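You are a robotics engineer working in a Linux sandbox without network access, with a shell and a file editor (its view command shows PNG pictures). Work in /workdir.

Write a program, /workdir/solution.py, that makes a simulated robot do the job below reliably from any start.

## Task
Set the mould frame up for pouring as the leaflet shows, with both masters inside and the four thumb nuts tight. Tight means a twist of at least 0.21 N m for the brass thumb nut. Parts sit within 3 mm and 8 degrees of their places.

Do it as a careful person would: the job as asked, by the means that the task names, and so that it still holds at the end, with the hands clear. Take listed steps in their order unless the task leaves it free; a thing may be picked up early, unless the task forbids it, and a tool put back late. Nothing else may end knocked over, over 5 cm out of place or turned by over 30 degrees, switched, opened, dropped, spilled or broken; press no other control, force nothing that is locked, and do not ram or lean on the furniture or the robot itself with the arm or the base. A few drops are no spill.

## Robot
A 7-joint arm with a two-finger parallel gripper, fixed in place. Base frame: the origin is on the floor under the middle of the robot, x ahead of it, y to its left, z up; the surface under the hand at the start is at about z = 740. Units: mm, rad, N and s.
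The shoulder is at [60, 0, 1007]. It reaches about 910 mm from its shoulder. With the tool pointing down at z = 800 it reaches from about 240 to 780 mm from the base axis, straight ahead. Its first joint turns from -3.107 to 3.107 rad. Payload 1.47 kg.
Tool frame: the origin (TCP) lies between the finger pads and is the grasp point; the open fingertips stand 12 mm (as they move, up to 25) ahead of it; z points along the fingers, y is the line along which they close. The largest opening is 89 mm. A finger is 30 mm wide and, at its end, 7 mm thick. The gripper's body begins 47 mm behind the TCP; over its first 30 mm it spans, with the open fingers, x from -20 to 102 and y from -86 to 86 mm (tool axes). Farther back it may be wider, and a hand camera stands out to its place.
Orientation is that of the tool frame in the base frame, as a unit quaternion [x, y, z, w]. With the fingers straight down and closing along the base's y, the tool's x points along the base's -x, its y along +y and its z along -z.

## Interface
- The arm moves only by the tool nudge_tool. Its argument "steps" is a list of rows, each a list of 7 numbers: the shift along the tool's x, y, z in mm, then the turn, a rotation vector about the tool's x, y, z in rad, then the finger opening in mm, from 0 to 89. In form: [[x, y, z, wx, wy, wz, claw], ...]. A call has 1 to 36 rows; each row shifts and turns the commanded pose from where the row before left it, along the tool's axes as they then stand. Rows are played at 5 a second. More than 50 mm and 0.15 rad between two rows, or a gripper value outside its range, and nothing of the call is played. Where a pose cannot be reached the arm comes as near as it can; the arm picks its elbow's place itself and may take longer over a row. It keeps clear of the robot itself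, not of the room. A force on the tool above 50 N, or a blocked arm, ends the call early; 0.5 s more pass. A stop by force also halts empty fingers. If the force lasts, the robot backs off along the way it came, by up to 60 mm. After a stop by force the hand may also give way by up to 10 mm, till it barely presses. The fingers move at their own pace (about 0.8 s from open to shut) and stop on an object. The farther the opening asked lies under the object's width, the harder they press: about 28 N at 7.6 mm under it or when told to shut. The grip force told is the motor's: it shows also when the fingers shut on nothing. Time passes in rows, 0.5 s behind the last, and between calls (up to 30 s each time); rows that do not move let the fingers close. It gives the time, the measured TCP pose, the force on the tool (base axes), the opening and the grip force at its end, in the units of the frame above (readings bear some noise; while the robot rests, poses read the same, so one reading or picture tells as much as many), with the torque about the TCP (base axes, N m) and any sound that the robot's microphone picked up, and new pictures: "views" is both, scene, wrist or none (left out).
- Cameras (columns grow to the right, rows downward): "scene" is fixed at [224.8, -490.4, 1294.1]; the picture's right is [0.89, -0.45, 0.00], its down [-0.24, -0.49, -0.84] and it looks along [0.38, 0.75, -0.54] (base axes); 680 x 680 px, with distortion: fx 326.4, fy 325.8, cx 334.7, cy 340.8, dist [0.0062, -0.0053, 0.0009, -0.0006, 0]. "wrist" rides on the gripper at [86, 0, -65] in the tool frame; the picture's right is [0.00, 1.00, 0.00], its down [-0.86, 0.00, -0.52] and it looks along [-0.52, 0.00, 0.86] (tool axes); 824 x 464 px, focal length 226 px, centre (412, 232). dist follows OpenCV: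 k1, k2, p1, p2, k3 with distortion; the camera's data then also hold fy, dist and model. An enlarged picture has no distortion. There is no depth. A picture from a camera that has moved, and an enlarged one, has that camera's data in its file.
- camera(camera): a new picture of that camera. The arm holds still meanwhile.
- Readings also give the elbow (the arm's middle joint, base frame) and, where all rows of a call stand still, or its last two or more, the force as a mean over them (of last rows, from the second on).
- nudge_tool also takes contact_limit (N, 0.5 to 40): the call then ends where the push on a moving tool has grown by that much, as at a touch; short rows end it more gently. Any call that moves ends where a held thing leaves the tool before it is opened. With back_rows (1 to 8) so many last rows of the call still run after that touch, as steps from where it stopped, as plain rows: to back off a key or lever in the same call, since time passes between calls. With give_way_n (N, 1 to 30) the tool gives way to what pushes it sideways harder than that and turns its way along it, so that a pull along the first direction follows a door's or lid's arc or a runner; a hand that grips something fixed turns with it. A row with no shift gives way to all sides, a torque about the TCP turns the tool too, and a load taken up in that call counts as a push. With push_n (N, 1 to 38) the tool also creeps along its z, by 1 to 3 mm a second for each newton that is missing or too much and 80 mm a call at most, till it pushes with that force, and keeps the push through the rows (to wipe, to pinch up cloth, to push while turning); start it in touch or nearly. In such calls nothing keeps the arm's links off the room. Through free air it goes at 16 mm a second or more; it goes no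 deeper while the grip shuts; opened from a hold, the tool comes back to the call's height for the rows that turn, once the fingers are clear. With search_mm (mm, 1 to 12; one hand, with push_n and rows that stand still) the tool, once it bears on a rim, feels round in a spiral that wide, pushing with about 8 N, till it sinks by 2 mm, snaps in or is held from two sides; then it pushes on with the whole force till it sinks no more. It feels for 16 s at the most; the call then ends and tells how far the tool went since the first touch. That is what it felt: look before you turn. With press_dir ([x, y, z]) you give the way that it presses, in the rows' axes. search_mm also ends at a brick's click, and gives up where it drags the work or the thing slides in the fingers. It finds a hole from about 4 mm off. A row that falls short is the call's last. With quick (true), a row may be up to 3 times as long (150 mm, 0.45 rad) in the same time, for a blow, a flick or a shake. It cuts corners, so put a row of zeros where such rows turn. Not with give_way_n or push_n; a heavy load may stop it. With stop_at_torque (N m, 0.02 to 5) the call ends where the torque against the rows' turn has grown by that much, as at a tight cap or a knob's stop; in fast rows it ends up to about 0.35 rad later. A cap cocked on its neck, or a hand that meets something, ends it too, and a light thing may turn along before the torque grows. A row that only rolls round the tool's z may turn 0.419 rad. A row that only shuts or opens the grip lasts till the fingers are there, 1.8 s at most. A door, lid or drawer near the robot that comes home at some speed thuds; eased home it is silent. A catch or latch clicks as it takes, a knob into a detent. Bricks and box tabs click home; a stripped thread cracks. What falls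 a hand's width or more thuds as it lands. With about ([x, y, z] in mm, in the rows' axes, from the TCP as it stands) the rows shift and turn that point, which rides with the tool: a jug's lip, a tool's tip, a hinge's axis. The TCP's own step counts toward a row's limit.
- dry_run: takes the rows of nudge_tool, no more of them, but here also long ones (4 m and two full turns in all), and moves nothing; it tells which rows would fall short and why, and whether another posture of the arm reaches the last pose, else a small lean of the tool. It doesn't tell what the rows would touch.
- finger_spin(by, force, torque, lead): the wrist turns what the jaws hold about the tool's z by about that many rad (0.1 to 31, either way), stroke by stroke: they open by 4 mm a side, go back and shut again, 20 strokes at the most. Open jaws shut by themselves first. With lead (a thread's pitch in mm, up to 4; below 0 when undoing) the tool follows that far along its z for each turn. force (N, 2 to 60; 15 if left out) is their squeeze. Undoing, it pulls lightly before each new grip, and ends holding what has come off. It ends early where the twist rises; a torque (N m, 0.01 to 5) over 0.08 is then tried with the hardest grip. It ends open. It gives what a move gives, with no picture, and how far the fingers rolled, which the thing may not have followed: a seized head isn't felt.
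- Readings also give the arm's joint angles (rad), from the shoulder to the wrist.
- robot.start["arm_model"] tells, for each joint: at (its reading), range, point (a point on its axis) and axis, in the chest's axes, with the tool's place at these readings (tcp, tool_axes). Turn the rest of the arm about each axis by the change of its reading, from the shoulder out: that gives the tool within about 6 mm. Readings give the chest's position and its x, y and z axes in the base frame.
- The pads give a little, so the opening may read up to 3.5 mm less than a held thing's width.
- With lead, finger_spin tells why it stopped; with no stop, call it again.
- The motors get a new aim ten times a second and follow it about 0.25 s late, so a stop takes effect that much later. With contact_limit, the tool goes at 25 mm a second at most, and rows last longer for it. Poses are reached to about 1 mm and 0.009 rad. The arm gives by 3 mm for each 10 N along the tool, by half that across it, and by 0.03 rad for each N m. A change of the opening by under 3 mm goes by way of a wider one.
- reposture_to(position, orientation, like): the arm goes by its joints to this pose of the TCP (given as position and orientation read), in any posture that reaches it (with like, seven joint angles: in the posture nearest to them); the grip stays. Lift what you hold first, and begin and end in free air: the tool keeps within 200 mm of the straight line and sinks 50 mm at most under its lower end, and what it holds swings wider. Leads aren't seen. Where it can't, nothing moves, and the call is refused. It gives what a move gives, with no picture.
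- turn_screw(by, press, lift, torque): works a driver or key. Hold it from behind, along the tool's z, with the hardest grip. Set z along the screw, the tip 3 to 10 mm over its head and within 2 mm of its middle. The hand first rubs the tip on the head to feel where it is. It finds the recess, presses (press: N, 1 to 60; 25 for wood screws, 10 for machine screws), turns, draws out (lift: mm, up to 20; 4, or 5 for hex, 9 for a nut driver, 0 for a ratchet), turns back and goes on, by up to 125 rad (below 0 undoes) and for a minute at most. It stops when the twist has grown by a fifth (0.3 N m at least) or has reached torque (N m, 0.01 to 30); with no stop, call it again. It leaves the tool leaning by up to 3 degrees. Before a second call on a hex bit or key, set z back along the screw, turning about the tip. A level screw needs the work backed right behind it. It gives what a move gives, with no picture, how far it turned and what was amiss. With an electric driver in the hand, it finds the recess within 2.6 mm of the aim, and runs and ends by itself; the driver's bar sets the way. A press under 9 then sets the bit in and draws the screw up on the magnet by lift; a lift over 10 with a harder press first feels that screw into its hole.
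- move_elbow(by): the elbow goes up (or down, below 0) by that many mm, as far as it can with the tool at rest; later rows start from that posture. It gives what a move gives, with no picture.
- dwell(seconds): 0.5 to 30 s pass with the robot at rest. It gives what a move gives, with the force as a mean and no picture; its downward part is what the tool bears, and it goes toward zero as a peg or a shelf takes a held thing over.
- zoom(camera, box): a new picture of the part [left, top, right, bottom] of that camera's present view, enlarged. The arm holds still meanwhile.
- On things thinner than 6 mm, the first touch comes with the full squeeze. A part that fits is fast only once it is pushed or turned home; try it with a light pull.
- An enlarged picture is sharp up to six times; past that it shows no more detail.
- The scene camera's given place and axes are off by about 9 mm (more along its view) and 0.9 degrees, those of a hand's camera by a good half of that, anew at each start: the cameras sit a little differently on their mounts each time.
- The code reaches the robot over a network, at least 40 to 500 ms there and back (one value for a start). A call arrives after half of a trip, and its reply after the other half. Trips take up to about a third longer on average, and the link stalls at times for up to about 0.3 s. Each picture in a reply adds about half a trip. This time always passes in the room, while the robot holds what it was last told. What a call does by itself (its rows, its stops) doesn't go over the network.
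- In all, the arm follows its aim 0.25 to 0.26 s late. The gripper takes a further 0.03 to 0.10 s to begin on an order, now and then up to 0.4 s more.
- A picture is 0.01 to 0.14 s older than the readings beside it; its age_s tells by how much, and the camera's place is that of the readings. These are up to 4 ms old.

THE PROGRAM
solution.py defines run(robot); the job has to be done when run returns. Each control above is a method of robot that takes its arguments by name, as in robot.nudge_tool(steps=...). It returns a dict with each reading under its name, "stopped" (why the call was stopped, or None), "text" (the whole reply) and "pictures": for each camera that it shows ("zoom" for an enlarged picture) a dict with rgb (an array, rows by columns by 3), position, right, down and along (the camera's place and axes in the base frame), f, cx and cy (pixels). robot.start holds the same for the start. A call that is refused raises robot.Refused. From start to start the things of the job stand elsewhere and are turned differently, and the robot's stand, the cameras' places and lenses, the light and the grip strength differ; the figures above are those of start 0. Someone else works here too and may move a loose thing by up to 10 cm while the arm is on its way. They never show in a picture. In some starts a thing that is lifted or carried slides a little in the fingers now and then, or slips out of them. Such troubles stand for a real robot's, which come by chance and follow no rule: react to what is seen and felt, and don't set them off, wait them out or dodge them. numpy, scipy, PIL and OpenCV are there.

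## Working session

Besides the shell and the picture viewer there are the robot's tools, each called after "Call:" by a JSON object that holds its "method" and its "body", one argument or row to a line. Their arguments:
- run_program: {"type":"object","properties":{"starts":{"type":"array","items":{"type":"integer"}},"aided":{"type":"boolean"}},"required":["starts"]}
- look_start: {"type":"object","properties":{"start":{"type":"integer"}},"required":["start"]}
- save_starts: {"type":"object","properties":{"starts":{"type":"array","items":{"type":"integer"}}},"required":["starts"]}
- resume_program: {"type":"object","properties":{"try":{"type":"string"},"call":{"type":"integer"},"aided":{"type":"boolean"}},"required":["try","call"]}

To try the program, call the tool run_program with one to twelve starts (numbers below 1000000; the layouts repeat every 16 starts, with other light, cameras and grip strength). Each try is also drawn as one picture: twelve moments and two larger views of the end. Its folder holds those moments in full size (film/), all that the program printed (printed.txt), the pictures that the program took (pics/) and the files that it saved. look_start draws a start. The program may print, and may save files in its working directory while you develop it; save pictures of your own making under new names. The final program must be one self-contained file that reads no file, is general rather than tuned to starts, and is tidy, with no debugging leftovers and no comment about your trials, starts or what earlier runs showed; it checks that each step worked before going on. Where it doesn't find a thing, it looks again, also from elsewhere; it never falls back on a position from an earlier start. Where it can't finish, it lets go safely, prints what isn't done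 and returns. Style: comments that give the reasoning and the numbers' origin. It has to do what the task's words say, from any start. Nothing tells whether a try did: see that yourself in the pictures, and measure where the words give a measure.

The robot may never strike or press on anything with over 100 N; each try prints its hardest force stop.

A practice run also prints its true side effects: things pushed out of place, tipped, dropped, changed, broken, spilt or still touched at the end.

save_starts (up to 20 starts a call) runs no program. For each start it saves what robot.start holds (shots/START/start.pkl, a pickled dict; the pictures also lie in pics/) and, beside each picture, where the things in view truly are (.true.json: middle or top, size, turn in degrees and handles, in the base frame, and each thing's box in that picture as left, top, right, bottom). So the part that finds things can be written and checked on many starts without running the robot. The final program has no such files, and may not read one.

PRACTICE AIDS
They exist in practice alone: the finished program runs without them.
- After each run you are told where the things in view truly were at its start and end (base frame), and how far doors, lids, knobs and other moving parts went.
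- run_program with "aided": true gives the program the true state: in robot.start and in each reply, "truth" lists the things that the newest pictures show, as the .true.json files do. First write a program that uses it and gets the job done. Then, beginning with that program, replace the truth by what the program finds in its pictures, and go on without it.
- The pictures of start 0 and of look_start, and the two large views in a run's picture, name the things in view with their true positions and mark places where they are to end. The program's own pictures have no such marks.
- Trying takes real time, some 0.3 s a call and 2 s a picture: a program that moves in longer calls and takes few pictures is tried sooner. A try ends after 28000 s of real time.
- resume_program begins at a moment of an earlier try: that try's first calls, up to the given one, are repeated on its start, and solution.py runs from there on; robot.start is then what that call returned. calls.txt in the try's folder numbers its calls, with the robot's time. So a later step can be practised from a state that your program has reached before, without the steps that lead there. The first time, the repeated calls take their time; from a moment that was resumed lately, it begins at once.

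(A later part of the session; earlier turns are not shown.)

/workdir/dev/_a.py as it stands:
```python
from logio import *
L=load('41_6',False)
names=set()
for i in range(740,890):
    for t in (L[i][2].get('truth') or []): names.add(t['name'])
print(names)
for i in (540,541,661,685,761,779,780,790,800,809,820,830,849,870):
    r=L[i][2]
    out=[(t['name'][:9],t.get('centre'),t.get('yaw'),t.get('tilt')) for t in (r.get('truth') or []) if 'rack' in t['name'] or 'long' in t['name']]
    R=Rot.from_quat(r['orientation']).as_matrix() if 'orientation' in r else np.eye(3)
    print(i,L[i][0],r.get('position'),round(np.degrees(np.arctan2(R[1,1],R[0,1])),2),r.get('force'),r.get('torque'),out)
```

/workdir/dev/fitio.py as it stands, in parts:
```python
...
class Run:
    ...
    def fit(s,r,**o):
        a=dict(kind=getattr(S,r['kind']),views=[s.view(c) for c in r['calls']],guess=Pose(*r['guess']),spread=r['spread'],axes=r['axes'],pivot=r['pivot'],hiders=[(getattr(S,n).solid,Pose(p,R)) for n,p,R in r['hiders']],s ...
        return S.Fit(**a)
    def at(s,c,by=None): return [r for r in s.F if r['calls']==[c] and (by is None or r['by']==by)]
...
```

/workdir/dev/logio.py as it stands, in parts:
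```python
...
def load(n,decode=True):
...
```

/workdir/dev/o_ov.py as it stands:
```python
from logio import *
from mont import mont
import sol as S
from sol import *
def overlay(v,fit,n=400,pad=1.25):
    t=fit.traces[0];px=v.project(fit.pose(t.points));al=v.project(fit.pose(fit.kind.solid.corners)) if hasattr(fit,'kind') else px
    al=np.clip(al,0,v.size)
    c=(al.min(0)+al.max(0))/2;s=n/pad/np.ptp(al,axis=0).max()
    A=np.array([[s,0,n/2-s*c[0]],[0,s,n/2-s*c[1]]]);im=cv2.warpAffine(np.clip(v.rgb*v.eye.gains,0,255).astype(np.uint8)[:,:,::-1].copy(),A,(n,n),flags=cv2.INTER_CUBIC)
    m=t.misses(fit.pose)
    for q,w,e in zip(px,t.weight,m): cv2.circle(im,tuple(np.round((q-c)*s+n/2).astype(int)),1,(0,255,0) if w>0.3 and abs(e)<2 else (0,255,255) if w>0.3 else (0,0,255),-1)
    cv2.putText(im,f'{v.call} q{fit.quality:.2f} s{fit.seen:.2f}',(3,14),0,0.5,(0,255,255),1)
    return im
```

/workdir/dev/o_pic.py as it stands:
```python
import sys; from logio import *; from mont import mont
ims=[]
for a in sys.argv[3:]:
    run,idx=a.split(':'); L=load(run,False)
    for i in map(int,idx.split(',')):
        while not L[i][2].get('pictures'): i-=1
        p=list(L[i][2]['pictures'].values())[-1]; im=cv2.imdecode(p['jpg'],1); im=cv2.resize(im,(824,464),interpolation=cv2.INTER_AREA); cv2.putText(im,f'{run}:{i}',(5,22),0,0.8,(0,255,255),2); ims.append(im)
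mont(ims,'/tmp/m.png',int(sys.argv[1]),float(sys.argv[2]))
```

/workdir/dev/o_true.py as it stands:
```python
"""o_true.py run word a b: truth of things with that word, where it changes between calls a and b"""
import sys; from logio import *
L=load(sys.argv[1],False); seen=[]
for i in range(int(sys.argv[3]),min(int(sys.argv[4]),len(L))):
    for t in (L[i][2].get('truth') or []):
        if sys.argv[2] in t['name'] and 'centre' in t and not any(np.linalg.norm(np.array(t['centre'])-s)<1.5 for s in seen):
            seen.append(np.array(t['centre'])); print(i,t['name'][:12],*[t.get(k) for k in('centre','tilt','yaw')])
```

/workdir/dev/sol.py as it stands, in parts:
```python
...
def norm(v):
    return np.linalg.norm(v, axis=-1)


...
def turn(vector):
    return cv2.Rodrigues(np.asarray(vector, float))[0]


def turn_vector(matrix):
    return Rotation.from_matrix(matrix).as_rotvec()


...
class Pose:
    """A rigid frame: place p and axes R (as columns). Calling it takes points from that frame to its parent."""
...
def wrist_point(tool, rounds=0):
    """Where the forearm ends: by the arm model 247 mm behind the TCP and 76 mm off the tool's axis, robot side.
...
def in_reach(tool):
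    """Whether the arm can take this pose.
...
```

```bash
cd /workdir/dev; sed -i 's/range(740,890)/range(740,880)/' _a.py; OMP_NUM_THREADS=1 python3 _a.py | cut -c1-260; OMP_NUM_THREADS=1 python3 o_pic.py 2 0.8 41_6:761,774 
```

```text
{'mould frame base', 'long acrylic wall', 'acorn master', 'short acrylic wall', 'teal top plate', 'slotted corner post', 'blue register key', 'toadstool master'}
540 zoom None 90.0 None None [('long acry', [470.0, -237.0, 778.0], -77.0, 0), ('long acry', [506.0, -228.0, 778.0], -77.0, 0)]
541 nudge_tool [451.3, -174.8, 893.7] -179.02 [0.5, -0.3, -0.7] [0.02, 0.04, 0.01] [('long acry', [470.0, -237.0, 778.0], -77.0, 0), ('long acry', [506.0, -228.0, 778.0], -77.0, 0)]
661 nudge_tool [406.9, -182.2, 908.1] -166.33 [0.8, 0.3, -0.2] [0.01, 0.0, 0.01] [('long acry', [462.0, -215.0, 770.0], 103.0, 131), ('long acry', [506.0, -228.0, 778.0], -77.0, 0)]
685 zoom None 90.0 None None [('long acry', [357.0, -396.0, 742.0], 127.0, 90), ('long acry', [506.0, -229.0, 778.0], -77.0, 0)]
761 zoom None 90.0 None None [('long acry', [436.0, -244.0, 807.0], 13.0, 90), ('long acry', [505.0, -229.0, 778.0], -77.0, 0)]
779 nudge_tool [399.6, -260.0, 821.5] -166.8 [-0.2, 0.5, -0.6] [-0.02, 0.0, 0.0] [('long acry', [398.0, -254.0, 792.0], -77.0, 0), ('long acry', [514.0, -226.0, 777.0], -76.0, 7)]
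780 nudge_tool [398.7, -260.3, 819.2] -166.78 [-1.3, 0.4, 0.5] [0.08, -0.02, 0.01] [('long acry', [397.0, -255.0, 790.0], -77.0, 0), ('long acry', [514.0, -226.0, 777.0], -76.0, 7)]
790 nudge_tool [399.5, -258.8, 818.7] -166.8 [0.6, 0.2, 2.3] [0.1, -0.01, -0.03] [('long acry', [398.0, -253.0, 790.0], -77.0, 0), ('long acry', [514.0, -226.0, 777.0], -76.0, 7)]
800 nudge_tool [400.4, -259.5, 818.8] -166.74 [-0.4, -1.1, 1.9] [0.07, 0.06, 0.04] [('long acry', [399.0, -254.0, 790.0], -77.0, 0), ('long acry', [515.0, -226.0, 777.0], -76.0, 8)]
809 nudge_tool [398.2, -260.1, 818.7] -166.79 [-2.0, 1.2, 3.1] [0.19, 0.08, 0.0] [('long acry', [397.0, -254.0, 790.0], -77.0, 0), ('long acry', [515.0, -226.0, 777.0], -76.0, 7)]
820 nudge_tool [399.2, -259.6, 818.6] -166.68 [0.3, -0.2, 0.4] [0.05, -0.01, 0.0] [('long acry', [398.0, -254.0, 790.0], -77.0, 0), ('long acry', [515.0, -226.0, 777.0], -76.0, 7)]
830 nudge_tool [399.8, -259.9, 819.0] -166.73 [0.1, 0.2, 2.8] [0.04, 0.04, 0.0] [('long acry', [398.0, -254.0, 790.0], -77.0, 0), ('long acry', [515.0, -226.0, 777.0], -76.0, 7)]
849 nudge_tool [399.5, -259.8, 818.9] -166.61 [0.2, 1.2, 2.9] [0.02, -0.02, -0.01] [('long acry', [398.0, -254.0, 790.0], -77.0, 0), ('long acry', [515.0, -226.0, 777.0], -76.0, 7)]
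870 nudge_tool [400.1, -260.0, 821.4] -166.69 [-1.0, 0.7, 3.5] [-0.09, 0.02, -0.03] [('long acry', [399.0, -254.0, 790.0], -77.0, 0), ('long acry', [515.0, -227.0, 777.0], -76.0, 7)]
```

View /tmp/m.png

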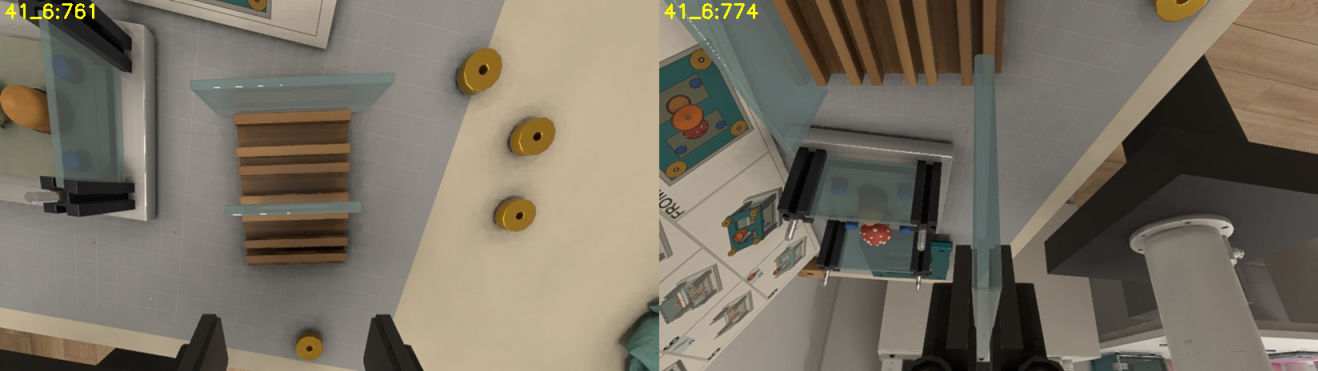

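```bash
cd /workdir/dev; sed -i 's/for i in (540.*/for i in range(754,772):/; s/^print(names)//' _a.py; OMP_NUM_THREADS=1 python3 _a.py | cut -c1-230; cat src/c_arm.py
```

```text
754 nudge_tool [453.2, -240.9, 870.6] -77.02 [1.6, -0.1, -0.8] [0.01, -0.04, -0.02] [('long acry', [432.0, -246.0, 819.0], 12.0, 90), ('long acry', [506.0, -229.0, 778.0], -77.0, 0)]
755 nudge_tool [453.3, -241.1, 867.9] -76.88 [0.7, 0.1, -1.1] [0.06, -0.11, 0.0] [('long acry', [433.0, -246.0, 816.0], 12.0, 90), ('long acry', [505.0, -229.0, 778.0], -77.0, 0)]
756 nudge_tool [453.2, -239.7, 858.7] -77.02 [-0.5, 0.5, 0.1] [0.05, -0.01, 0.0] [('long acry', [433.0, -245.0, 807.0], 19.0, 90), ('long acry', [505.0, -229.0, 778.0], -77.0, 0)]
757 nudge_tool [453.2, -239.9, 858.9] -77.02 [0.3, -0.3, -0.4] [0.02, 0.0, -0.02] [('long acry', [436.0, -244.0, 807.0], 13.0, 90), ('long acry', [505.0, -229.0, 778.0], -77.0, 0)]
758 nudge_tool [454.3, -240.7, 886.6] -77.02 [0.8, 0.8, 0.0] [0.01, -0.01, 0.01] [('long acry', [436.0, -244.0, 807.0], 13.0, 90), ('long acry', [505.0, -229.0, 778.0], -77.0, 0)]
759 nudge_tool [379.0, -257.2, 895.2] -78.52 [0.0, -0.1, 0.4] [0.01, -0.03, 0.02] [('long acry', [436.0, -244.0, 807.0], 13.0, 90), ('long acry', [505.0, -229.0, 778.0], -77.0, 0)]
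760 dwell [378.9, -257.1, 895.2] -78.54 [-0.8, -0.3, 0.5] [-0.03, -0.01, 0.03] [('long acry', [436.0, -244.0, 807.0], 13.0, 90), ('long acry', [505.0, -229.0, 778.0], -77.0, 0)]
761 zoom None 90.0 None None [('long acry', [436.0, -244.0, 807.0], 13.0, 90), ('long acry', [505.0, -229.0, 778.0], -77.0, 0)]
762 nudge_tool [441.4, -272.7, 883.9] 12.8 [-0.5, -0.4, 0.8] [0.01, 0.01, -0.02] [('long acry', [436.0, -244.0, 807.0], 13.0, 90), ('long acry', [505.0, -229.0, 778.0], -77.0, 0)]
763 nudge_tool [440.5, -273.1, 884.0] 13.32 [0.3, -0.2, 0.0] [0.01, 0.0, 0.0] [('long acry', [436.0, -244.0, 807.0], 13.0, 90), ('long acry', [505.0, -229.0, 778.0], -77.0, 0)]
764 dwell [440.6, -273.0, 883.9] 13.32 [0.0, 0.1, -0.4] [0.0, 0.03, -0.01] [('long acry', [436.0, -244.0, 807.0], 13.0, 90), ('long acry', [505.0, -229.0, 778.0], -77.0, 0)]
765 zoom None 90.0 None None [('long acry', [436.0, -244.0, 807.0], 13.0, 90), ('long acry', [505.0, -229.0, 778.0], -77.0, 0)]
766 nudge_tool [446.7, -273.5, 815.7] 13.38 [-0.8, -0.1, 0.4] [-0.07, -0.04, -0.01] [('long acry', [436.0, -244.0, 807.0], 13.0, 90), ('long acry', [505.0, -229.0, 778.0], -77.0, 0)]
767 nudge_tool [445.1, -273.0, 811.8] 13.09 [0.4, -0.3, 0.6] [0.06, 0.01, 0.0] [('long acry', [436.0, -244.0, 807.0], 13.0, 90), ('long acry', [505.0, -229.0, 778.0], -77.0, 0)]
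768 nudge_tool [446.1, -271.9, 813.2] 13.04 [0.8, -0.4, -0.2] [0.0, 0.01, -0.03] [('long acry', [436.0, -244.0, 807.0], 13.0, 90), ('long acry', [505.0, -229.0, 778.0], -77.0, 0)]
769 nudge_tool [446.0, -272.0, 813.2] 13.02 [0.0, -0.7, 0.4] [0.0, 0.01, 0.03] [('long acry', [439.0, -244.0, 807.0], 23.0, 90), ('long acry', [514.0, -226.0, 777.0], -76.0, 7)]
770 nudge_tool [446.6, -273.2, 831.7] 13.03 [1.0, 0.6, -0.7] [-0.04, -0.01, -0.01] [('long acry', [440.0, -245.0, 826.0], 38.0, 90), ('long acry', [514.0, -226.0, 777.0], -76.0, 7)]
771 nudge_tool [444.8, -272.6, 925.5] 13.03 [-0.1, -0.2, -0.8] [0.0, 0.0, 0.03] [('long acry', [438.0, -244.0, 919.0], 34.0, 90), ('long acry', [514.0, -226.0, 777.0], -76.0, 7)]
# ---------------------------------------------------------------------------------------------------------------------
# The arm
# ---------------------------------------------------------------------------------------------------------------------

SHOULDER = np.array([60.0, 0.0, 1007.0])
SHUT, WIDE_OPEN = 2.0, 89.0
ROLL_LIMIT = 2.9  # the last joint ends at 3.05 rad either way
STRETCH = 648.0  # upper arm and forearm together, by the arm model


def tip_reach(opening):
    """How far the fingertips stand ahead of the TCP: 12 mm when wide open, and they swing on 55 mm links."""
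    return np.sqrt(55.0 ** 2 - (opening / 2 - 9.0) ** 2) - 30.0


def bearing(p):
    return heading(p - SHOULDER)


def forearm_axes(wrist):
    """The forearm's axes, z along it, when it ends at this point with the elbow up.

    By the arm model it is 298 mm to the elbow and 351 on to the wrist, 12.75 degrees off the forearm's axis.
    """
    far = norm(wrist - SHOULDER)
    slope = np.arccos((wrist - SHOULDER)[2] / far) + np.arccos(min((far ** 2 + 351 ** 2 - 298 ** 2) / (702 * far), 1))
    return turn(Z * bearing(wrist)) @ turn(Y * (slope + 12.75 * DEG))


def wrist_point(tool, rounds=0):
    """Where the forearm ends: by the arm model 247 mm behind the TCP and 76 mm off the tool's axis, robot side.

    With the hand askew, that offset swings round with the forearm; each round takes that into account more closely.
    """
    ahead = tool.R[:, 2]
    behind = tool.p - 247 * ahead
    side = level(bearing(behind))
    for k in range(rounds + 1):
        out = forearm_axes(behind - 76 * side)[:, 2] if k else side
        out = unit(out - ahead * (out @ ahead))
        side = out * np.sign(out @ side)
    return behind - 76 * side


def roll_and_swing(tool):
    """The tool's orientation as the wrist's roll (0: camera away from the robot) and a swing from straight down.

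    Both are taken in axes that turn with the arm, x pointing away from the robot.
    """
    R = turn(-Z * bearing(tool.p)) @ tool.R
    axis = np.cross(-Z, R[:, 2])
    swing = unit(axis) * np.arctan2(norm(axis), -R[2, 2])
    return heading(turn(-swing) @ R[:, 0]), swing


def rolled_and_swung(p, roll, swing):
    return Pose(p, turn(Z * bearing(p)) @ turn(swing) @ tool_axes(roll))


def wrist_angles(tool):
    """About what the last three joints read in this pose, with the elbow up and the hand bent forward."""
    R, roll = forearm_axes(wrist_point(tool)).T @ tool.R, roll_and_swing(tool)[0]
    return heading(R[:, 2]), np.arccos(min(R[2, 2], 1)), wrap(roll - heading(R[2])) - roll


def bent_back(tool):
    """Whether the hand slants so far outward that it has passed the line of the forearm."""
    return abs(wrist_angles(tool)[0]) > 145 * DEG


def roll_used(tool):
    roll = abs(roll_and_swing(tool)[0])
    return roll if bent_back(tool) else max(roll, abs(wrist_angles(tool)[2]))


def in_reach(tool):
    """Whether the arm can take this pose.

    With the wrist under 165 mm from the shoulder, the elbow folds up. With the hand nearly in line with the forearm,
    or past it and askew, the wrist swings round into its stops.
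    """
    wrist = wrist_point(tool) - SHOULDER
    if not (165 < norm(wrist) < STRETCH and norm(wrist[:2]) > 110 and tool.lean > 110 * DEG):
        return False
    twist, bend, _ = wrist_angles(tool)
    return bend > 0.22 and (abs(twist) < 115 * DEG or bent_back(tool) and bend < 1.5) and roll_used(tool) < ROLL_LIMIT


def withdrawn(tool, by):
    """The tool lifted by this much along its pads, so that these clear a part that leans between them."""
    up = Z - tool.R[:, 1] * tool.R[2, 1]
    return tool.shifted(by * up / up[2])


def drawn_in(tool):
    """The tool drawn toward the robot by as much as the arm would be overstretched."""
    return tool.shifted(-1.1 * level(bearing(tool.p)) * max(0, norm(wrist_point(tool) - SHOULDER) - STRETCH))


def way_between(a, b, step=45.0):
    """Poses from a to b on a straight line, one for each row, with the wrist rolling the way that its joint allows."""
    (roll_a, swing_a), (roll_b, swing_b) = roll_and_swing(a), roll_and_swing(b)
    for n in itertools.count(max(1, int(np.ceil(norm(b.p - a.p) / step)), int(abs(roll_b - roll_a) / 0.2))):
        way = [a] + [rolled_and_swung(a.p + s * (b.p - a.p), roll_a + s * (roll_b - roll_a),
                                      swing_a + s * (swing_b - swing_a)) for s in np.arange(1, n + 1) / n]
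        if all(np.trace(c.R.T @ d.R) > 1 + 2 * np.cos(0.145) for c, d in zip(way, way[1:])):
            return way[1:]


def way_through(stops, step=45.0):
    return [pose for a, b in zip(stops, stops[1:]) for pose in way_between(a, b, step)]


class Arm:
    """Moves the tool by its measured pose and keeps the latest readings."""

    def __init__(self, robot):
        self.robot = robot
        self.claw = WIDE_OPEN
        self.note(robot.start)

    def note(self, reply):
        self.reply = reply
        self.tool = Pose(reply["position"], Rotation.from_quat(reply["orientation"]).as_matrix())
        self.force = np.array(reply.get("mean force", reply["force"]), float)
        self.width, self.angles = reply["grip_width"], np.array(reply["joint angles"])
        return reply["stopped"]

    def call(self, control, **arguments):
        """Works one of the robot's controls; returns why it was stopped, or None."""
        try:
            return self.note(getattr(self.robot, control)(**arguments))
        except self.robot.Refused as refusal:
            raise Trouble(f"the robot refused a call: {refusal}") from refusal

    def play(self, way, **options):
        """Runs the tool through these poses, a row for each; returns why it was stopped, or None."""
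        rows = []
        for a, b in zip([self.tool] + way, way):
            step = a.inv() @ b
            rows.append([round(float(v), 5) for v in (*step.p, *turn_vector(step.R), self.claw)])
        for first in range(0, len(rows), 36):
            if self.call("nudge_tool", steps=rows[first:first + 36], **options):
                return self.reply["stopped"]
            if "push_n" not in options and norm(self.tool.p - way[:first + 36][-1].p) > 9:
                raise Trouble("the arm fell short of a pose")
        return None

    def move(self, goal, step=45.0, **options):
        return self.play(way_between(self.tool, goal, step), **options)

    def press(self, way, force, **options):
        """Runs the tool through these poses while it pushes straight down with this force."""
        self.play(way, push_n=force, press_dir=(-self.tool.R[2]).tolist(), **options)

    def rest(self):
        self.call("dwell", seconds=0.5)

    def grip(self, opening):
        self.claw = float(np.clip(opening, 0, WIDE_OPEN))
        self.play([self.tool])

    def settle(self, goal, across=0.3, along=0.8, angle=0.004, tries=8, point=(0, 0, 0)):
        """Corrects the pose until this point of the tool is where the goal puts it.

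        A move ends some 0.4 mm off at random, and the joints stick on corrections under 1 mm till these add up, so it
        takes a few tries to land within a fit's play.
        """
        for _ in range(tries):
            miss = goal(point) - self.tool(point)
            twist = norm(turn_vector(goal.R @ self.tool.R.T))
            if norm(miss[:2]) < across and abs(miss[2]) < along and twist < angle:
                break
            self.move(goal if twist > angle / 2 else self.tool.shifted(miss))

    def lift_elbow(self):
        """The elbow drifts sideways over many moves, which uses up the wrist's roll; this brings it back up."""
        elbow = np.array(self.reply["elbow"]) - SHOULDER
        if abs(elbow @ level(bearing(wrist_point(self.tool)) + np.pi / 2)) > 75:
            self.call("move_elbow", by=150)

    def unwind(self, low, high):
        """Rolls the tool till the last joint is between these angles."""
        by = np.clip(self.angles[6], low, high) - self.angles[6]
        rolls = np.linspace(0, by, int(np.ceil(abs(by) / 0.14)) + 1)[1:]
        self.play([self.tool @ upright((0, 0, 0), roll) for roll in rolls])

    def reposture(self, goal, angles):
        """Goes by its joints to this pose and posture. It takes stages, as the robot refuses a long way at once."""
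        way = way_between(self.tool, goal)
        stages = int(abs(angles - self.angles).max() / 0.7) + 1
        for k, like in enumerate(np.linspace(self.angles, angles, stages + 1)[1:], 1):
            pose = way[(len(way) - 1) * k // stages]
            if self.call("reposture_to", position=pose.p.tolist(), like=like.tolist(),
                         orientation=Rotation.from_matrix(pose.R).as_quat().tolist()):
                raise Trouble("the arm was stopped on its way: " + self.reply["stopped"])

    def wound_up(self):
        """Whether the upper arm or the forearm is twisted by more than about a quarter turn."""
        return abs(self.angles[2]) > 1.7 or abs(self.angles[4]) > 2
```

```bash
cd /workdir; show(){ awk -v a=$2 -v b=$3 '$1>=a && $1<=b' runs/$1/out.txt | grep -E '^ *[0-9]+ ' | grep -vE 'likely|fits |lead|state' | sed 's/  */ /g' | cut -c1-${W:-150}; }; declare -f show > dev/show.sh; echo 'cd /workdir; r=${1%_*}; show $(printf "%03d_start%s" $r ${1#*_}) $2 $3' >> dev/show.sh; chmod +x dev/show.sh; dev/show.sh 41_8 340 520 | head -50
```

```text
 341 short wall [532. 218. 778.] seen [-0.5 0.4 0. ] 0.91 0.67 w 5 19 tilt 0 0 gap 11.2
 343 width 4.7 [ 0.1 -0. 0. ] [-0.1 0.2 -0. ] 25.8 [ 0.4 0.4 0. 2. -0. 0.7 1.3]
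 348 base [-0. -0.04 0. ] 0 0.98 0.53
 350 hold [ 0.13 -0.21 0.1 ] [-0.22 -0.22 0.56] 9.0 0.91 0.92 
 352 DROPPED short wall from [455. 318. 877.] in mould frame [ 65. 1. 136.]
 353 first [ 0.1 -0.6 73.8]
 383 touch [ 1. -0.5 73.7]
 383 TROUBLE the short wall finds no way into its place | 4.7
 387 base [0.02 0.09 0. ] 1 0.97 0.54
 389 hold [ 0.35 -1.33 -0.06] [ 0.76 -1.26 -5.64] -2.0 0.53 0.65 SLID
 391 first [ 0.4 0.2 68.7]
 421 touch [ 0.4 -0.2 68.1]
 421 TROUBLE the short wall finds no way into its place | 5.3
 425 base [ 0.02 -0.12 0. ] -1 0.9 0.47
 427 hold [ 0.2 -0.12 0.02] [ 0.51 -0.76 7.7 ] -8.0 0.26 0.35 SLID
 429 first [-0. -0.9 75.4]
 459 touch [ 0.9 -0.2 75.7]
 459 TROUBLE the short wall finds no way into its place | 5.3
 463 hold [0.16 0.06 0.03] [-0.16 -0.3 5.09] 0.0 0.28 0.26 
 465 first [-0.1 0.1 18.2]
 473 touch 8 [-0. -0.8 16.4]
 473 set down 0 [504.4 192.6 793.9] [-0.2 -0.7 16.4] 1 True [ 0.4 0.3 0. 2.2 -0. 0.7 1.3]
 473 TROUBLE the short wall has left the fingers | stopped in row 3: the held thing left th 0.0
 473 GAVE UP short wall the short wall has left the fingers
```

```bash
cd /workdir; cat dev/src/e_fit.py
```

```text
# ---------------------------------------------------------------------------------------------------------------------
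# Fitting a thing's outline to pictures
# ---------------------------------------------------------------------------------------------------------------------

def silhouette(solid, view, pose, count=140):
    """Points on the solid's outline in this view (in the solid's frame) and the outward normals in the picture."""
    flat = [view.project(pose(piece)) for piece in solid.pieces]
    loops = [cv2.convexHull(pixels.astype(np.float32), returnPoints=False)[:, 0] for pixels in flat]
    sides = [np.roll(pixels[loop], -1, 0) - pixels[loop] for pixels, loop in zip(flat, loops)]
    outward = [unit(side[:, ::-1] * (1, -1)) for side in sides]
    spacing = max(2.0, 2 * np.ptp(np.concatenate(flat), axis=0).sum() / count)
    points, normals = [], []
    for i, (piece, loop) in enumerate(zip(solid.pieces, loops)):
        run_up = np.r_[0, np.cumsum(norm(sides[i]))]
        place = np.interp(np.arange(spacing / 2, run_up[-1], spacing), run_up, np.arange(len(run_up)))
        k, share = place.astype(int), place[:, None] % 1
        found = piece[loop[k]] * (1 - share) + piece[np.roll(loop, -1)[k]] * share
        beside = view.project(pose(found)) + 1.5 * outward[i][k]
        free = np.ones(len(k), bool)
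        for j in range(len(loops)):
            if j != i:
                free &= ((beside[:, None] - flat[j][loops[j]]) * outward[j]).sum(2).max(1) > 0
        points.append(found[free])
        normals.append(outward[i][k][free])
    return np.concatenate(points), np.concatenate(normals)


def face_edges(rim, view, pose):
    """The edges of a top face: points, outward normals in the picture, and whether a side wall shows beyond each."""
    points, outward, depth = rim
    pixels = view.project(pose(points))
    normals = unit(view.project(pose(points + 0.1 * np.cross(Z, outward))) - pixels)[:, ::-1] * (1, -1)
    normals *= np.sign(((view.project(pose(points + 0.1 * outward)) - pixels) * normals).sum(1))[:, None]
    wall = ((view.project(pose(points - Z * depth)) - pixels) * normals).sum(1)
    clear = (wall < 0.5) | (wall > 3)  # a thinner strip of wall would blur two edges into one
    return points[clear], normals[clear], wall[clear] > 3


class Trace:
    """How much the picture looks like the thing's edge, along lines across each point of its expected outline."""

    def __init__(self, kind, view, pose, reach, hiders=()):
        # At a grazing angle a top face mirrors the room and loses its colour.
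        grazing = kind.likeness and unit(view.camera.p - pose.p) @ pose.R[:, 2] < 0.55
        if kind.rim is not None and not grazing:
            points, normals, walled = face_edges(kind.rim, view, pose)
        else:
            points, normals = silhouette(kind.solid, view, pose, kind.samples)
            walled = np.zeros(len(points), bool)
        self.view, self.expected = view, len(points)
        camera = view.camera
        shown = view.shows(pose(points))
        for solid, place in hiders:
            back = place.inv()
            shown[shown] = ~solid.hides(back(camera.p), (back @ pose)(points[shown]), 0.3)
        self.points, self.normals, walled = points[shown], normals[shown], walled[shown]
        self.pixels = view.project(pose(self.points))
        self.scale = view.f / max(camera.inv()(pose(kind.solid.middle))[2], 40.0)  # pixels for each mm
        self.half = int(2 * np.clip(reach * self.scale, 4, 200))  # the lines are sampled at half pixels
        self.strength = np.zeros((0, 2 * self.half + 1))
        if len(self.points):
            steps = np.arange(-self.half - 6, self.half + 7) / 2
            colours = view.colours(self.pixels[:, None] + self.normals[:, None] * steps[:, None])
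            inner, outer = colours[:, 4:-8], colours[:, 8:-4]
            change = np.where(walled[:, None], (inner - outer).mean(2), norm(inner - outer) / 1.5)
            change = np.maximum(change, 0) / ((inner + outer).mean(2) / 2 + 20)
            self.change, self.strength = change, change / (change + 0.06)
            if kind.likeness:
                like = kind.likeness(colours)
                self.strength *= like[:, :-12] * np.where(walled[:, None], 1, 1 - kind.distinct * like[:, 12:])

    def offsets(self, pose, camera=None):
        return ((self.view.project(pose(self.points), camera) - self.pixels) * self.normals).sum(1)

    def snap(self, pose, window):
        """Picks, on each line, the best edge within window mm of where this pose puts it."""
        steps = np.arange(-self.half, self.half + 1) / 2
        self.edge, self.weight = np.zeros(len(self.points)), np.zeros(len(self.points))
        if len(self.points):
            away = (steps - self.offsets(pose)[:, None]) / max(window * self.scale, 2.0)
            c = self.change
            peaks = (c[:, 1:-1] >= c[:, :-2]) & (c[:, 1:-1] > c[:, 2:])
            score = (self.strength * np.sqrt(c) * np.maximum(1 - away ** 2 / 2, 0))[:, 1:-1] * peaks
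            row, k = np.arange(len(c)), score.argmax(1) + 1
            before, at, after = c[row, k - 1], c[row, k], c[row, k + 1]
            self.edge = steps[k] + 0.25 * (after - before) / np.maximum(2 * at - before - after, 1e-6)
            self.weight = np.clip((self.strength[row, k] - 0.25) / 0.3, 0, 1) * (score.max(1) > 0)

    def misses(self, pose, camera=None):
        """How far the picked edges are from the pose's outline, in units of what a good fit leaves."""
        return (self.offsets(pose, camera) - self.edge) / np.hypot(0.6, 0.12 * self.scale)


def search_lines(traces, slopes):
    """The change of pose, in units of its spread, that puts most of the outline on edges: a shrinking random search."""
    generator = np.random.default_rng(0)
    free = slopes[0].shape[1]
    tries = np.r_[np.zeros((1, free)), generator.uniform(-2.2, 2.2, (1499, free))]
    for size in (0.5, 0.25, 0.12, 0.06, 0.03):
        score = -0.004 * (tries ** 2).sum(1) * sum(len(slope) for slope in slopes)
        for trace, slope in zip(traces, slopes):
            if len(slope):
                width = 2 * int(np.median(norm(slope)) * size * 0.7) + 3
                soft = cv2.blur(cv2.dilate(trace.strength.astype(np.float32), np.ones((1, width))), (width, 1))
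                k = np.clip((tries @ slope.T * 2 + trace.half + 0.5).astype(int), 0, 2 * trace.half)
                score += soft[np.arange(len(slope)), k].sum(1)
        best = tries[np.argsort(-score)[:20]]
        tries = np.r_[best, np.repeat(best, 30, 0) + generator.normal(0, size / 2, (600, free))]
    return best[0]


class Fit:
    """A thing's pose from its outline in one or more views.

    spread is how far the guess may be off along and about the given axes (0: not at all), turning about pivot.
    quality is the share of the visible outline that lies on edges, seen the share of the outline that is visible.
    """

    def __init__(self, kind, views, guess, spread, axes=np.eye(3), pivot=None, hiders=(), shifts=None):
        spread = np.array(spread, float)
        basis = np.diag(spread)[spread > 0]
        pivot = guess(kind.solid.middle) if pivot is None else pivot

        def posed(change):
            move = change @ basis
            return guess.turned(axes @ move[3:], pivot).shifted((axes if shifts is None else shifts) @ move[:3])

        change, steps = np.zeros(len(basis)), 0.01 * np.eye(len(basis))
        reach = 2.5 * (spread[:3].max() + spread[3:].max() * norm(guess(kind.solid.corners) - pivot).max())
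        traces = [Trace(kind, view, guess, reach, hiders) for view in views]
        if len(basis):
            change = search_lines(traces, [np.array([t.offsets(posed(s)) * 100 for s in steps]).T for t in traces])
        for window in (0.5 + 0.05 * reach, 0.5, 0.35):
            traces = [Trace(kind, view, posed(change), 1.5 * window, hiders) for view in views]
            for trace in traces:
                trace.snap(posed(change), window)
            weight = np.concatenate([trace.weight for trace in traces])
            misses = np.array([np.concatenate([trace.misses(posed(change + s)) for trace in traces])
                               for s in [0, *steps]])
            slope, step = (misses[1:] - misses[0]).T * 100, np.zeros(len(basis))
            for _ in range(8):
                # Neighbouring points share their errors, so that five of them count as one.
                trust = 0.2 * weight / (1 + (misses[0] + slope @ step) ** 2)
                step = -np.linalg.solve(slope.T * trust @ slope + np.eye(len(basis)), slope.T * trust @ misses[0] + change)
            change = change + step
        self.kind, self.pose, self.traces, self.camera = kind, posed(change), traces, views[0].camera
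        self.seen = len(weight) / max(sum(trace.expected for trace in traces), 1)
        self.quality = float(((abs(misses[0] + slope @ step) < 2) & (weight > 0.3)).sum() / max(len(weight), 12))


def top_view(view, centre, half, step=1.0):
    """The picture laid on the level plane through centre, as rows of y and columns of x, and where it shows it."""
    ticks = np.arange(-half, half + step / 2, step)
    points = centre + ticks[None, :, None] * X + ticks[:, None, None] * Y
    pixels = view.project(points)
    shown = cv2.remap(view.open_part, *pixels.astype(np.float32).transpose(2, 0, 1), cv2.INTER_NEAREST) > 0
    shrink = step * view.f / norm(view.camera.p - centre)
    return view.colours(pixels, max(0.5, 0.4 * shrink)), shown


def best_match(image, step, pattern, half, yaws):
    """Where and how turned the pattern (a function of points) best matches a top view: score, shift and yaw."""
    ticks = np.arange(-int(half / step), int(half / step) + 1) * step
    points = ticks[None, :, None] * X + ticks[:, None, None] * Y
    found = []
    for yaw in yaws:
        scores = cv2.matchTemplate(image.astype(np.float32), pattern(points @ turn(Z * yaw)).astype(np.float32),
                                   cv2.TM_CCOEFF_NORMED)
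        row, column = np.unravel_index(scores.argmax(), scores.shape)
        middle = (len(scores) - 1) / 2
        found.append((scores.max(), np.array([column - middle, row - middle, 0]) * step, yaw))
    return max(found, key=lambda match: match[0])
```

```bash
cd /workdir/dev; cat fitio.py | head -70; OMP_NUM_THREADS=1 python3 o_true.py 41_8 short 345 392 | tail -12
```

```text
from o_ov import *
class Run:
    def __init__(s,run):
        s.eye,V,s.L=views(run,S,False); s.base,s.leaf=calib(run,s.eye,S); s.D={v.call:v for v in V}; s.F=[]
        f=open(rundir(run)+'/fits.pkl','rb')
        while True:
            try: s.F.append(pickle.load(f))
            except EOFError: break
    def view(s,c):
        v=s.D[c]
        if not getattr(v,'isfull',0): full(v); v.isfull=1
        return v
    def fit(s,r,**o):
        a=dict(kind=getattr(S,r['kind']),views=[s.view(c) for c in r['calls']],guess=Pose(*r['guess']),spread=r['spread'],axes=r['axes'],pivot=r['pivot'],hiders=[(getattr(S,n).solid,Pose(p,R)) for n,p,R in r['hiders']],shifts=r['shifts']); a.update(o)
        return S.Fit(**a)
    def at(s,c,by=None): return [r for r in s.F if r['calls']==[c] and (by is None or r['by']==by)]
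if __name__=='__main__':
    import sys; ims=[]
    for a in sys.argv[3:]:
        run,idx=a.split(':'); R=Run(run)
        for i in idx.split(','):
            c,_,k=i.partition('.'); r=R.at(int(c))[int(k or 0)]; f=R.fit(r); print(a[:5],i,r['by'],r['kind'],f.pose.p-r['guess'][0],round(f.quality,2),'was',r['pose'][0]-r['guess'][0],round(r['quality'],2))
            ims.append(overlay(R.view(int(c)),f,int(sys.argv[2]),1.1))
    mont(ims,'/tmp/m.png',int(sys.argv[1]))
345 short acryli [352.0, 396.0, 787.0] 0 53.0
345 short acryli [530.0, 218.0, 890.0] 0 -48.0
346 short acryli [456.0, 319.0, 891.0] 0 53.0
351 short acryli [454.0, 315.0, 837.0] 13 53.0
379 short acryli [453.0, 317.0, 837.0] 12 53.0
384 short acryli [454.0, 315.0, 866.0] 13 54.0
385 short acryli [454.0, 316.0, 868.0] 13 54.0
390 short acryli [454.0, 316.0, 844.0] 12 54.0
```

```bash
cd /workdir/dev; cat > _a.py <<'E'
from fitio import *
import sys,glob,collections
R=Run('41_8')
for c in (389,427,463):
    r=R.at(c)[0]; k=getattr(S,r['kind'])
    for sp in ((2,0.3,7,k.wobble,0.12,0.003),):
        f=R.fit(r,spread=sp); print(c,round(r['quality'],2),round(f.quality,2),round(f.seen,2),(f.pose(k.solid.middle)).round(1),round(f.pose.lean/S.DEG,1))
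# statistics of the hold quality in the real runs
Q=collections.defaultdict(list)
for run in [f'37_{s}' for s in range(40,48)]+[f'41_{s}' for s in (0,3,5,6,10,11,13)]:
    R=Run(run); calls=sorted({r['calls'][0] for r in R.F if r['by']=='check_load'})
    for c in calls:
        rs=R.at(c,'check_load'); q=max(r['quality'] for r in rs); Q[rs[0]['kind']].append(round(q,2))
        if q<0.7:
            r=rs[0]; k=getattr(S,r['kind']); f=R.fit(r,spread=(2,0.3,7,k.wobble,0.12,0.003*bool(k.period)))
            print(run,c,r['kind'],round(q,2),'wide',round(f.quality,2),(f.pose.p-r['guess'][0]).round(1),round(S.norm(S.turn_vector(f.pose.R@r['guess'][1].T)),2))
for k,v in Q.items(): print(k,len(v),np.percentile(v,[0,5,25,50]))
E
OMP_NUM_THREADS=1 timeout 550 python3 _a.py | cut -c1-200
```

```text
389 0.53 0.71 0.71 [453.7 316.5 884.3] 0.9
427 0.26 0.44 0.67 [453.4 316.9 902.1] 8.3
463 0.28 0.37 0.7 [504.9 194.1 901.9] 10.2
37_40 221 TOADSTOOL 0.32 wide 0.71 [-0.8 -3.2  1.8] 0.11
37_41 213 TOADSTOOL 0.64 wide 0.63 [0.2 0.3 0.6] 0.01
37_42 256 TOADSTOOL 0.63 wide 0.66 [-0.4  0.2  0.6] 0.01
37_43 269 TOADSTOOL 0.67 wide 0.68 [-0.2 -0.1  0.3] 0.01
37_44 204 TOADSTOOL 0.62 wide 0.61 [0.2 0.2 0.2] 0.0
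37_44 657 FUNNEL 0.48 wide 0.5 [ 0.4 -0.5  0.2] 0.01
37_45 427 TOADSTOOL 0.36 wide 0.69 [-2.4 -1.6  2.4] 0.09
37_45 468 TOADSTOOL 0.34 wide 0.74 [-2.9 -0.6  0.5] 0.1
37_45 510 TOADSTOOL 0.32 wide 0.7 [-3.3 -0.1  0.4] 0.11
37_45 550 TOADSTOOL 0.31 wide 0.72 [-3.4  0.4  0.6] 0.11
37_45 693 TOADSTOOL 0.65 wide 0.63 [ 0.1 -0.2  0.8] 0.01
37_46 243 TOADSTOOL 0.4 wide 0.41 [-0.   0.7  0.5] 0.02
37_47 233 TOADSTOOL 0.51 wide 0.49 [0.  0.1 0.5] 0.01
41_0 265 TOADSTOOL 0.67 wide 0.65 [ 0.3 -0.4  1.2] 0.01
41_3 554 LONG_WALL 0.67 wide 0.62 [-0.5  0.6 -0.9] 0.01
41_3 905 LONG_WALL 0.66 wide 0.61 [-1.2  1.2 -0.9] 0.02
41_5 236 TOADSTOOL 0.67 wide 0.66 [ 0.4 -0.2  1. ] 0.01
41_6 232 TOADSTOOL 0.69 wide 0.68 [-1.6 -1.1  1.5] 0.06
41_6 338 POST 0.66 wide 0.79 [  0.2  -0.5 -18.9] 0.03
41_10 286 TOADSTOOL 0.63 wide 0.62 [0. 0. 0.] 0.0
41_11 212 TOADSTOOL 0.42 wide 0.4 [0.5 0.6 1.5] 0.02
41_13 214 TOADSTOOL 0.66 wide 0.71 [-0.1 -0.7  0.8] 0.01
KEY 65 [0.83 0.87 0.96 1.  ]
ACORN 15 [0.78 0.81 0.88 0.9 ]
TOADSTOOL 21 [0.31 0.32 0.4  0.63]
POST 62 [0.66 0.93 0.97 1.  ]
SHORT_WALL 33 [0.71 0.84 0.94 0.96]
LONG_WALL 30 [0.66 0.75 0.87 0.9 ]
PLATE 7 [0.7  0.7  0.7  0.71]
NUT 32 [0.71 0.72 0.78 0.82]
FUNNEL 7 [0.48 0.55 0.72 0.78]
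```

```bash
cd /workdir; dev/show.sh 41_13 360 640 | grep -vE 'base \[|rack 0|relax' | head -60
```

```text
 362 survey lacks ['short wall'] 12
 370 TROUBLE the arm fell short of a pose | 88.7
 388 survey lacks ['short wall'] 12
 405 survey lacks ['short wall'] 12
 419 examined short wall [ 375. -321. 740.] [ 370.8 -323.8 754.7] 113 0.9 0.9 1.0
 423 short wall [ 435. -308. 778.] seen [ 0.2 -0.2 0. ] 0.87 0.67 w 5 19 tilt 0 0 gap 11.2
 425 width 4.8 [-0. 0. 0.2] [0.1 0.1 0.2] 20.3 [-0.5 0.3 -0.2 2.2 0.1 0.7 0.6]
 432 hold [-0.1 0.09 0.08] [-0.33 0.07 0.41] 3.0 0.87 0.89 
 434 DROPPED short wall from [438. -16. 875.] in mould frame [-65. 0. 134.]
 434 first [ 0.2 -1.2 74.9]
 434 touch 0 [ 0.2 -1.2 74.9]
 438 sits [ 0. -0. -0.16] -0.2 0.0 0.48
 438 TROUBLE the short wall does not sit in its place | 10.7
 455 survey lacks ['short wall'] 12
 472 survey lacks ['short wall'] 12
 484 examined short wall [460. 24. 740.] [469.2 30.7 753.3] 80 0.86 0.86 0.87
 488 rack [ 0.8 -0.8 0. ] [-0.4 0.6 0. ] 0.42
 494 DRAGS short wall True [-140. 38. 0.] -59 [-140.2 39.1 -18.2] 0 False
 508 examined short wall [333. 45. 740.] [358.3 39.9 742.7] 90 0.81 0.81 0.96
 511 rack [0. 0. 0.] [0.2 0.1 0. ] 0.43
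 515 short wall [358. 40. 743.] seen [ 0.3 -0.4 0. ] 0.94 1.0 w 59.0 73.0 tilt 90 0 gap 23.9
 518 width 59.6 [-0.1 0.2 1.9] [-0.2 -0.1 0.5] 18.0 [-0.2 -0.2 0.4 3. 0.2 0.3 0.2]
 523 hold [-0.07 0.25 0.04] [-0.08 0.23 0.08] 6.0 0.95 0.94 
 527 first [ 0.5 -0.9 0.1]
 527 set down 90 [ 520. -427.3 742.6] [ 0.4 -0.9 0. ] 0 True [-0.7 0.7 -0.1 1.6 0.1 0.8 -1.3]
 532 rack [0. 0. 0.] [ 0.1 -0.2 0. ] 0.43
 536 short wall [ 520. -427. 743.] seen [-0.5 -0.3 0. ] 0.98 1.0 w 59.0 73.0 tilt 90 62 gap 13.4
 540 width 59.0 [-0.4 -0.1 0.2] [-1.2 -1.5 0.8] 18.4 [-1.2 0.9 0.1 1.6 1.2 1.1 -2.4]
 545 hold [-0.53 -0.29 -0.91] [-0.54 -0.28 -0.99] 1.0 0.71 0.7 
 548 first [ 0.9 -0. 7.9]
 548 touch 0 [ 0.9 -0. 7.9]
 549 down [-1. 1.2 0.8] [-1. -1. -1.] False
 549 set down 90 [ 434.6 -306.7 792.8] [-1.4 1.5 0.7] 28 False [-0.7 0.1 -0.1 2.4 0.9 0.6 1.3]
 554 rack [-36.4 -9.6 0. ] [-0.3 -0.4 0. ] 0.25
 558 short wall [ 398. -317. 792.] seen [-2.1 -0.3 0. ] 0.35 1.0 w 5 19 tilt 36 54 gap 8.8
 572 examined short wall [ 398. -317. 740.] [ 395.4 -317.5 792.7] 90 0.13 0.13 0.75
 572 TROUBLE the short wall is not where it was | 19.2
 572 GAVE UP short wall the short wall is not where it was
```

```bash
cd /workdir/dev; cat o_log.py; OMP_NUM_THREADS=1 python3 o_log.py 41_13 363 372 | cut -c1-220; OMP_NUM_THREADS=1 python3 o_log.py 41_10 238 246 | cut -c1-220; ./show.sh 41_10 225 250; ./show.sh 41_13 320 371
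```

```text
import sys; from logio import *
L=load(sys.argv[1],False)
for i in range(int(sys.argv[2]),min(len(L),int(sys.argv[3])+1)):
    n,kw,r=L[i]
    if 'position' in r: print(i,n[:6],len(kw.get('steps',[])),{k:v for k,v in kw.items() if k not in('steps','press_dir','seconds')},r['t'],r['position'],r.get('mean force',r['force']),r['torque'],r['grip_width'],r['grasp_force'],(r['stopped'] or '')[:60],[l for l in r['text'].split('\n') if 'sound' in l or 'hear' in l] or '')
    else: print(i,n)
363 nudge_ 12 {} 548.6 [582.2, 273.5, 966.9] [0.5, 1.1, 0.0] [-0.02, 0.06, -0.02] 88.7 0.1  
364 dwell 0 {} 549.9 [582.2, 273.4, 967.0] [-0.24, 0.2, -0.5] [0.02, -0.02, -0.05] 88.7 0.0  
365 camera
366 nudge_ 12 {} 554.2 [320.9, 198.6, 962.6] [-0.4, 0.4, -0.2] [0.02, -0.02, -0.01] 88.7 0.1  
367 dwell 0 {} 555.4 [321.0, 198.5, 962.5] [0.02, 0.02, -0.11] [0.01, 0.0, 0.0] 88.7 0.1  
368 camera
369 move_e 0 {'by': 150} 557.4 [321.1, 198.8, 962.8] [-0.2, 0.9, 0.1] [0.01, -0.03, 0.0] 88.7 0.1  
370 nudge_ 7 {} 559.6 [331.5, -115.0, 964.2] [-0.9, -0.1, 0.8] [0.01, -0.04, -0.04] 88.7 0.1  
371 nudge_ 1 {} 560.6 [331.5, -114.9, 964.1] [-0.08, 0.27, 0.02] [0.02, -0.02, 0.04] 88.7 0.1  
372 move_e 0 {'by': 150} 562.2 [331.8, -114.8, 964.0] [1.3, 0.0, -0.1] [0.02, -0.03, 0.01] 88.7 0.0  
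238 move_e 0 {'by': 150} 310.5 [108.2, 284.4, 887.3] [-0.2, -0.7, 0.7] [-0.01, -0.01, -0.01] 46.7 0.0  
239 nudge_ 3 {} 311.7 [18.0, 317.6, 885.2] [0.6, 0.1, -0.9] [0.01, 0.01, 0.02] 46.7 0.1  
240 dwell 0 {} 312.8 [18.5, 317.5, 885.5] [0.19, -0.09, -0.23] [0.03, 0.01, 0.0] 46.7 0.1  
241 zoom
242 move_e 0 {'by': 150} 314.1 [18.4, 317.7, 885.2] [0.3, 0.0, 0.3] [-0.01, 0.04, 0.04] 46.7 0.1  
243 nudge_ 8 {} 316.8 [53.9, 255.5, 888.3] [-0.1, -0.4, 0.0] [-0.05, -0.05, 0.01] 46.7 0.1  
244 nudge_ 1 {} 318.1 [53.8, 255.6, 888.3] [0.18, 0.03, 0.03] [-0.04, 0.0, -0.01] 50.7 0.0  
245 move_e 0 {'by': 150} 319.1 [53.7, 255.6, 888.3] [0.6, 0.2, -0.3] [0.02, 0.0, 0.0] 50.7 0.1  
246 nudge_ 29 {} 325.6 [613.7, 92.2, 962.6] [0.6, 0.4, -0.2] [-0.03, 0.04, -0.03] 89.0 0.0  
 229 base [0.24 0.3 0. ] 0 1.0 0.74
 229 sits [ 0.15 0.03 -1.37] -1.4 0.93 1.0
 233 toadstool master [117. 352. 762.] seen [0. 0. 0.] 0.0 1.0 w 33 47 tilt 0 0 gap 25.0
 243 TROUBLE the arm fell short of a pose | 46.7
 321 hold [ 0.29 -0.14 -0.07] [ 0.36 -0.14 -0.08] -5.0 0.94 0.94 
 327 first [-0.1 0.3 76.3]
 327 touch 0 [-0.1 0.3 76.3]
 328 down [ 0.6 0.4 -0.2] [-0. -1. -0.] False
 333 base [ 0.27 -0.4 0. ] 1 1.0 0.65
 333 sits [ 0.89 -0.23 -1.65] -1.7 0.97 0.65
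 337 short wall [ 400. -317. 778.] seen [ 0.1 -0.7 0. ] 0.78 0.67 w 5 19 tilt 0 0 gap 11.2
 341 width 5.0 [-0.2 -0. -0. ] [0.3 0.3 0.3] 19.3 [-0.4 0.2 -0.4 2.3 0.1 0.7 0.5]
 344 DROPPED short wall from [ 400. -318. 867.] in mould frame [236. -40. 127.]
 344 TROUBLE the arm was stopped on its way: harness: the held thing left the tool | harness: the held thing left the tool 0.1
 362 survey lacks ['short wall'] 12
 370 TROUBLE the arm fell short of a pose | 88.7
```

```bash
cd /workdir/dev; cat > _a.py <<'E'
from logio import *
import sol as S
for run,idx in (('41_13',(366,369,370,372)),('41_10',(236,238,239,242,243))):
    L=load(run,False)
    for i in idx:
        r=L[i][2]
        if 'position' not in r: continue
        t=S.Pose(r['position'],Rot.from_quat(r['orientation']).as_matrix()); w=S.wrist_point(t)-S.SHOULDER
        print(run,i,L[i][0],r['position'],np.round(r['joint angles'],2),round(S.norm(w)),round(S.norm(w[:2])),round(180-t.lean/S.DEG),[ (k,v) for k,v in r.items() if 'reach' in k])
        if i in (370,243):
            r0=L[i-1][2]; t=S.Pose(r0['position'],Rot.from_quat(r0['orientation']).as_matrix())
            for row in L[i][1]['steps']:
                t=t@S.Pose(row[:3],S.turn(np.array(row[3:6]))); w=S.wrist_point(t)-S.SHOULDER; print('   ',t.p.round(),round(S.norm(w)),round(S.norm(w[:2])),round(180-t.lean/S.DEG),S.in_reach(t))
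print(L[0][2]['arm_model'])
E
OMP_NUM_THREADS=1 python3 _a.py | cut -c1-900
```

```text
41_13 366 nudge_tool [320.9, 198.6, 962.6] [ 1.33 -0.59 -0.59  2.5  -0.35  1.17  0.96] 323 251 0 []
41_13 369 move_elbow [321.1, 198.8, 962.8] [ 0.79 -0.49 -0.12  2.51 -0.07  1.12  0.71] 323 252 0 [('out of reach, approached as far as the arm can', 'row 1')]
41_13 370 nudge_tool [331.5, -115.0, 964.2] [ 0.41 -0.8  -0.67  2.57 -0.48  1.29  0.06] 300 219 0 []
    [323. 155. 963.] 306 229 0 True
    [324. 112. 963.] 292 210 0 True
    [325.  68. 964.] 284 198 0 True
    [327.  25. 964.] 280 192 0 True
    [328. -19. 964.] 281 193 0 True
    [330. -62. 965.] 287 200 0 True
    [ 331. -106.  965.] 297 215 0 True
41_13 372 move_elbow [331.8, -114.8, 964.0] [-0.26 -0.62 -0.12  2.59 -0.08  1.16 -0.32] 300 220 0 [('out of reach, approached as far as the arm can', 'row 1')]
41_10 236 dwell [108.1, 284.3, 887.9] [ 0.92 -0.85  0.56  2.95  0.61  0.79 -0.44] 186 155 14 []
41_10 238 move_elbow [108.2, 284.4, 887.3] [ 1.13 -0.78  0.33  2.97  0.37  0.71 -0.26] 185 155 14 [('out of reach, approached as far as the arm can', 'row 1')]
41_10 239 nudge_tool [18.0, 317.6, 885.2] [ 1.14 -0.5   0.58  2.7   0.34  0.86  0.03] 266 236 2 []
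41_10 242 move_elbow [18.4, 317.7, 885.2] [ 1.3  -0.46  0.42  2.71  0.23  0.84  0.11] 265 235 2 [('out of reach, approached as far as the arm can', 'row 1')]
41_10 243 nudge_tool [53.9, 255.5, 888.3] [ 1.66 -0.81  0.29  2.98 -0.29  0.89  1.39] 186 155 25 [('out of reach, approached as far as the arm can', "row 7 (row 7: the arm would meet the robot's body; short by 10.0 mm and 0.14 rad)")]
    [ 24. 307. 886.] 250 219 6 True
    [ 30. 297. 886.] 235 204 9 True
    [ 36. 287. 887.] 222 189 13 True
    [ 42. 277. 887.] 209 177 17 True
    [ 47. 266. 887.] 197 165 21 True
    [ 53. 256. 888.] 187 155 25 True
    [ 59. 246. 888.] 178 147 28 True
    [ 65. 236. 889.] 171 141 32 True
{'at': [0.73496, 0.03334, 0.02985, 1.80275, -0.00105, 1.30551, -2.37661], 'range': [[-3.05433, 3.05433], [-2.02458, 2.05949], [-3.05433, 3.05433], [-0.05236, 3.15905], [-3.05433, 3.05433], [-1.65806, 3.10669], [-3.05433, 3.05433]], 'point': [[60.0, 0.0, 0.0], [60.0, 0.0, 0.0], [67.2, 6.5, 292.8], [105.1, 42.9, 291.1], [358.2, 285.8, 276.1], [358.2, 285.8, 276.1], [413.1, 338.4, 179.1]], 'axis': [[0.0, 0.0, 1.0], [-0.6705, 0.7419, 0.0], [0.0247, 0.0224, 0.9994], [-0.6924, 0.7215, 0.001], [0.6961, 0.6683, -0.2622], [-0.6926, 0.7213, -0.0001], [0.0001, 0.0, -1.0]], 'slides': [False, False, False, False, False, False, False], 'tcp': [413.1, 338.4, 29.3], 'tool_axes': [[-1.0, 0.0, -0.0001], [0.0, 1.0, 0.0], [0.0001, 0.0, -1.0]]}
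```

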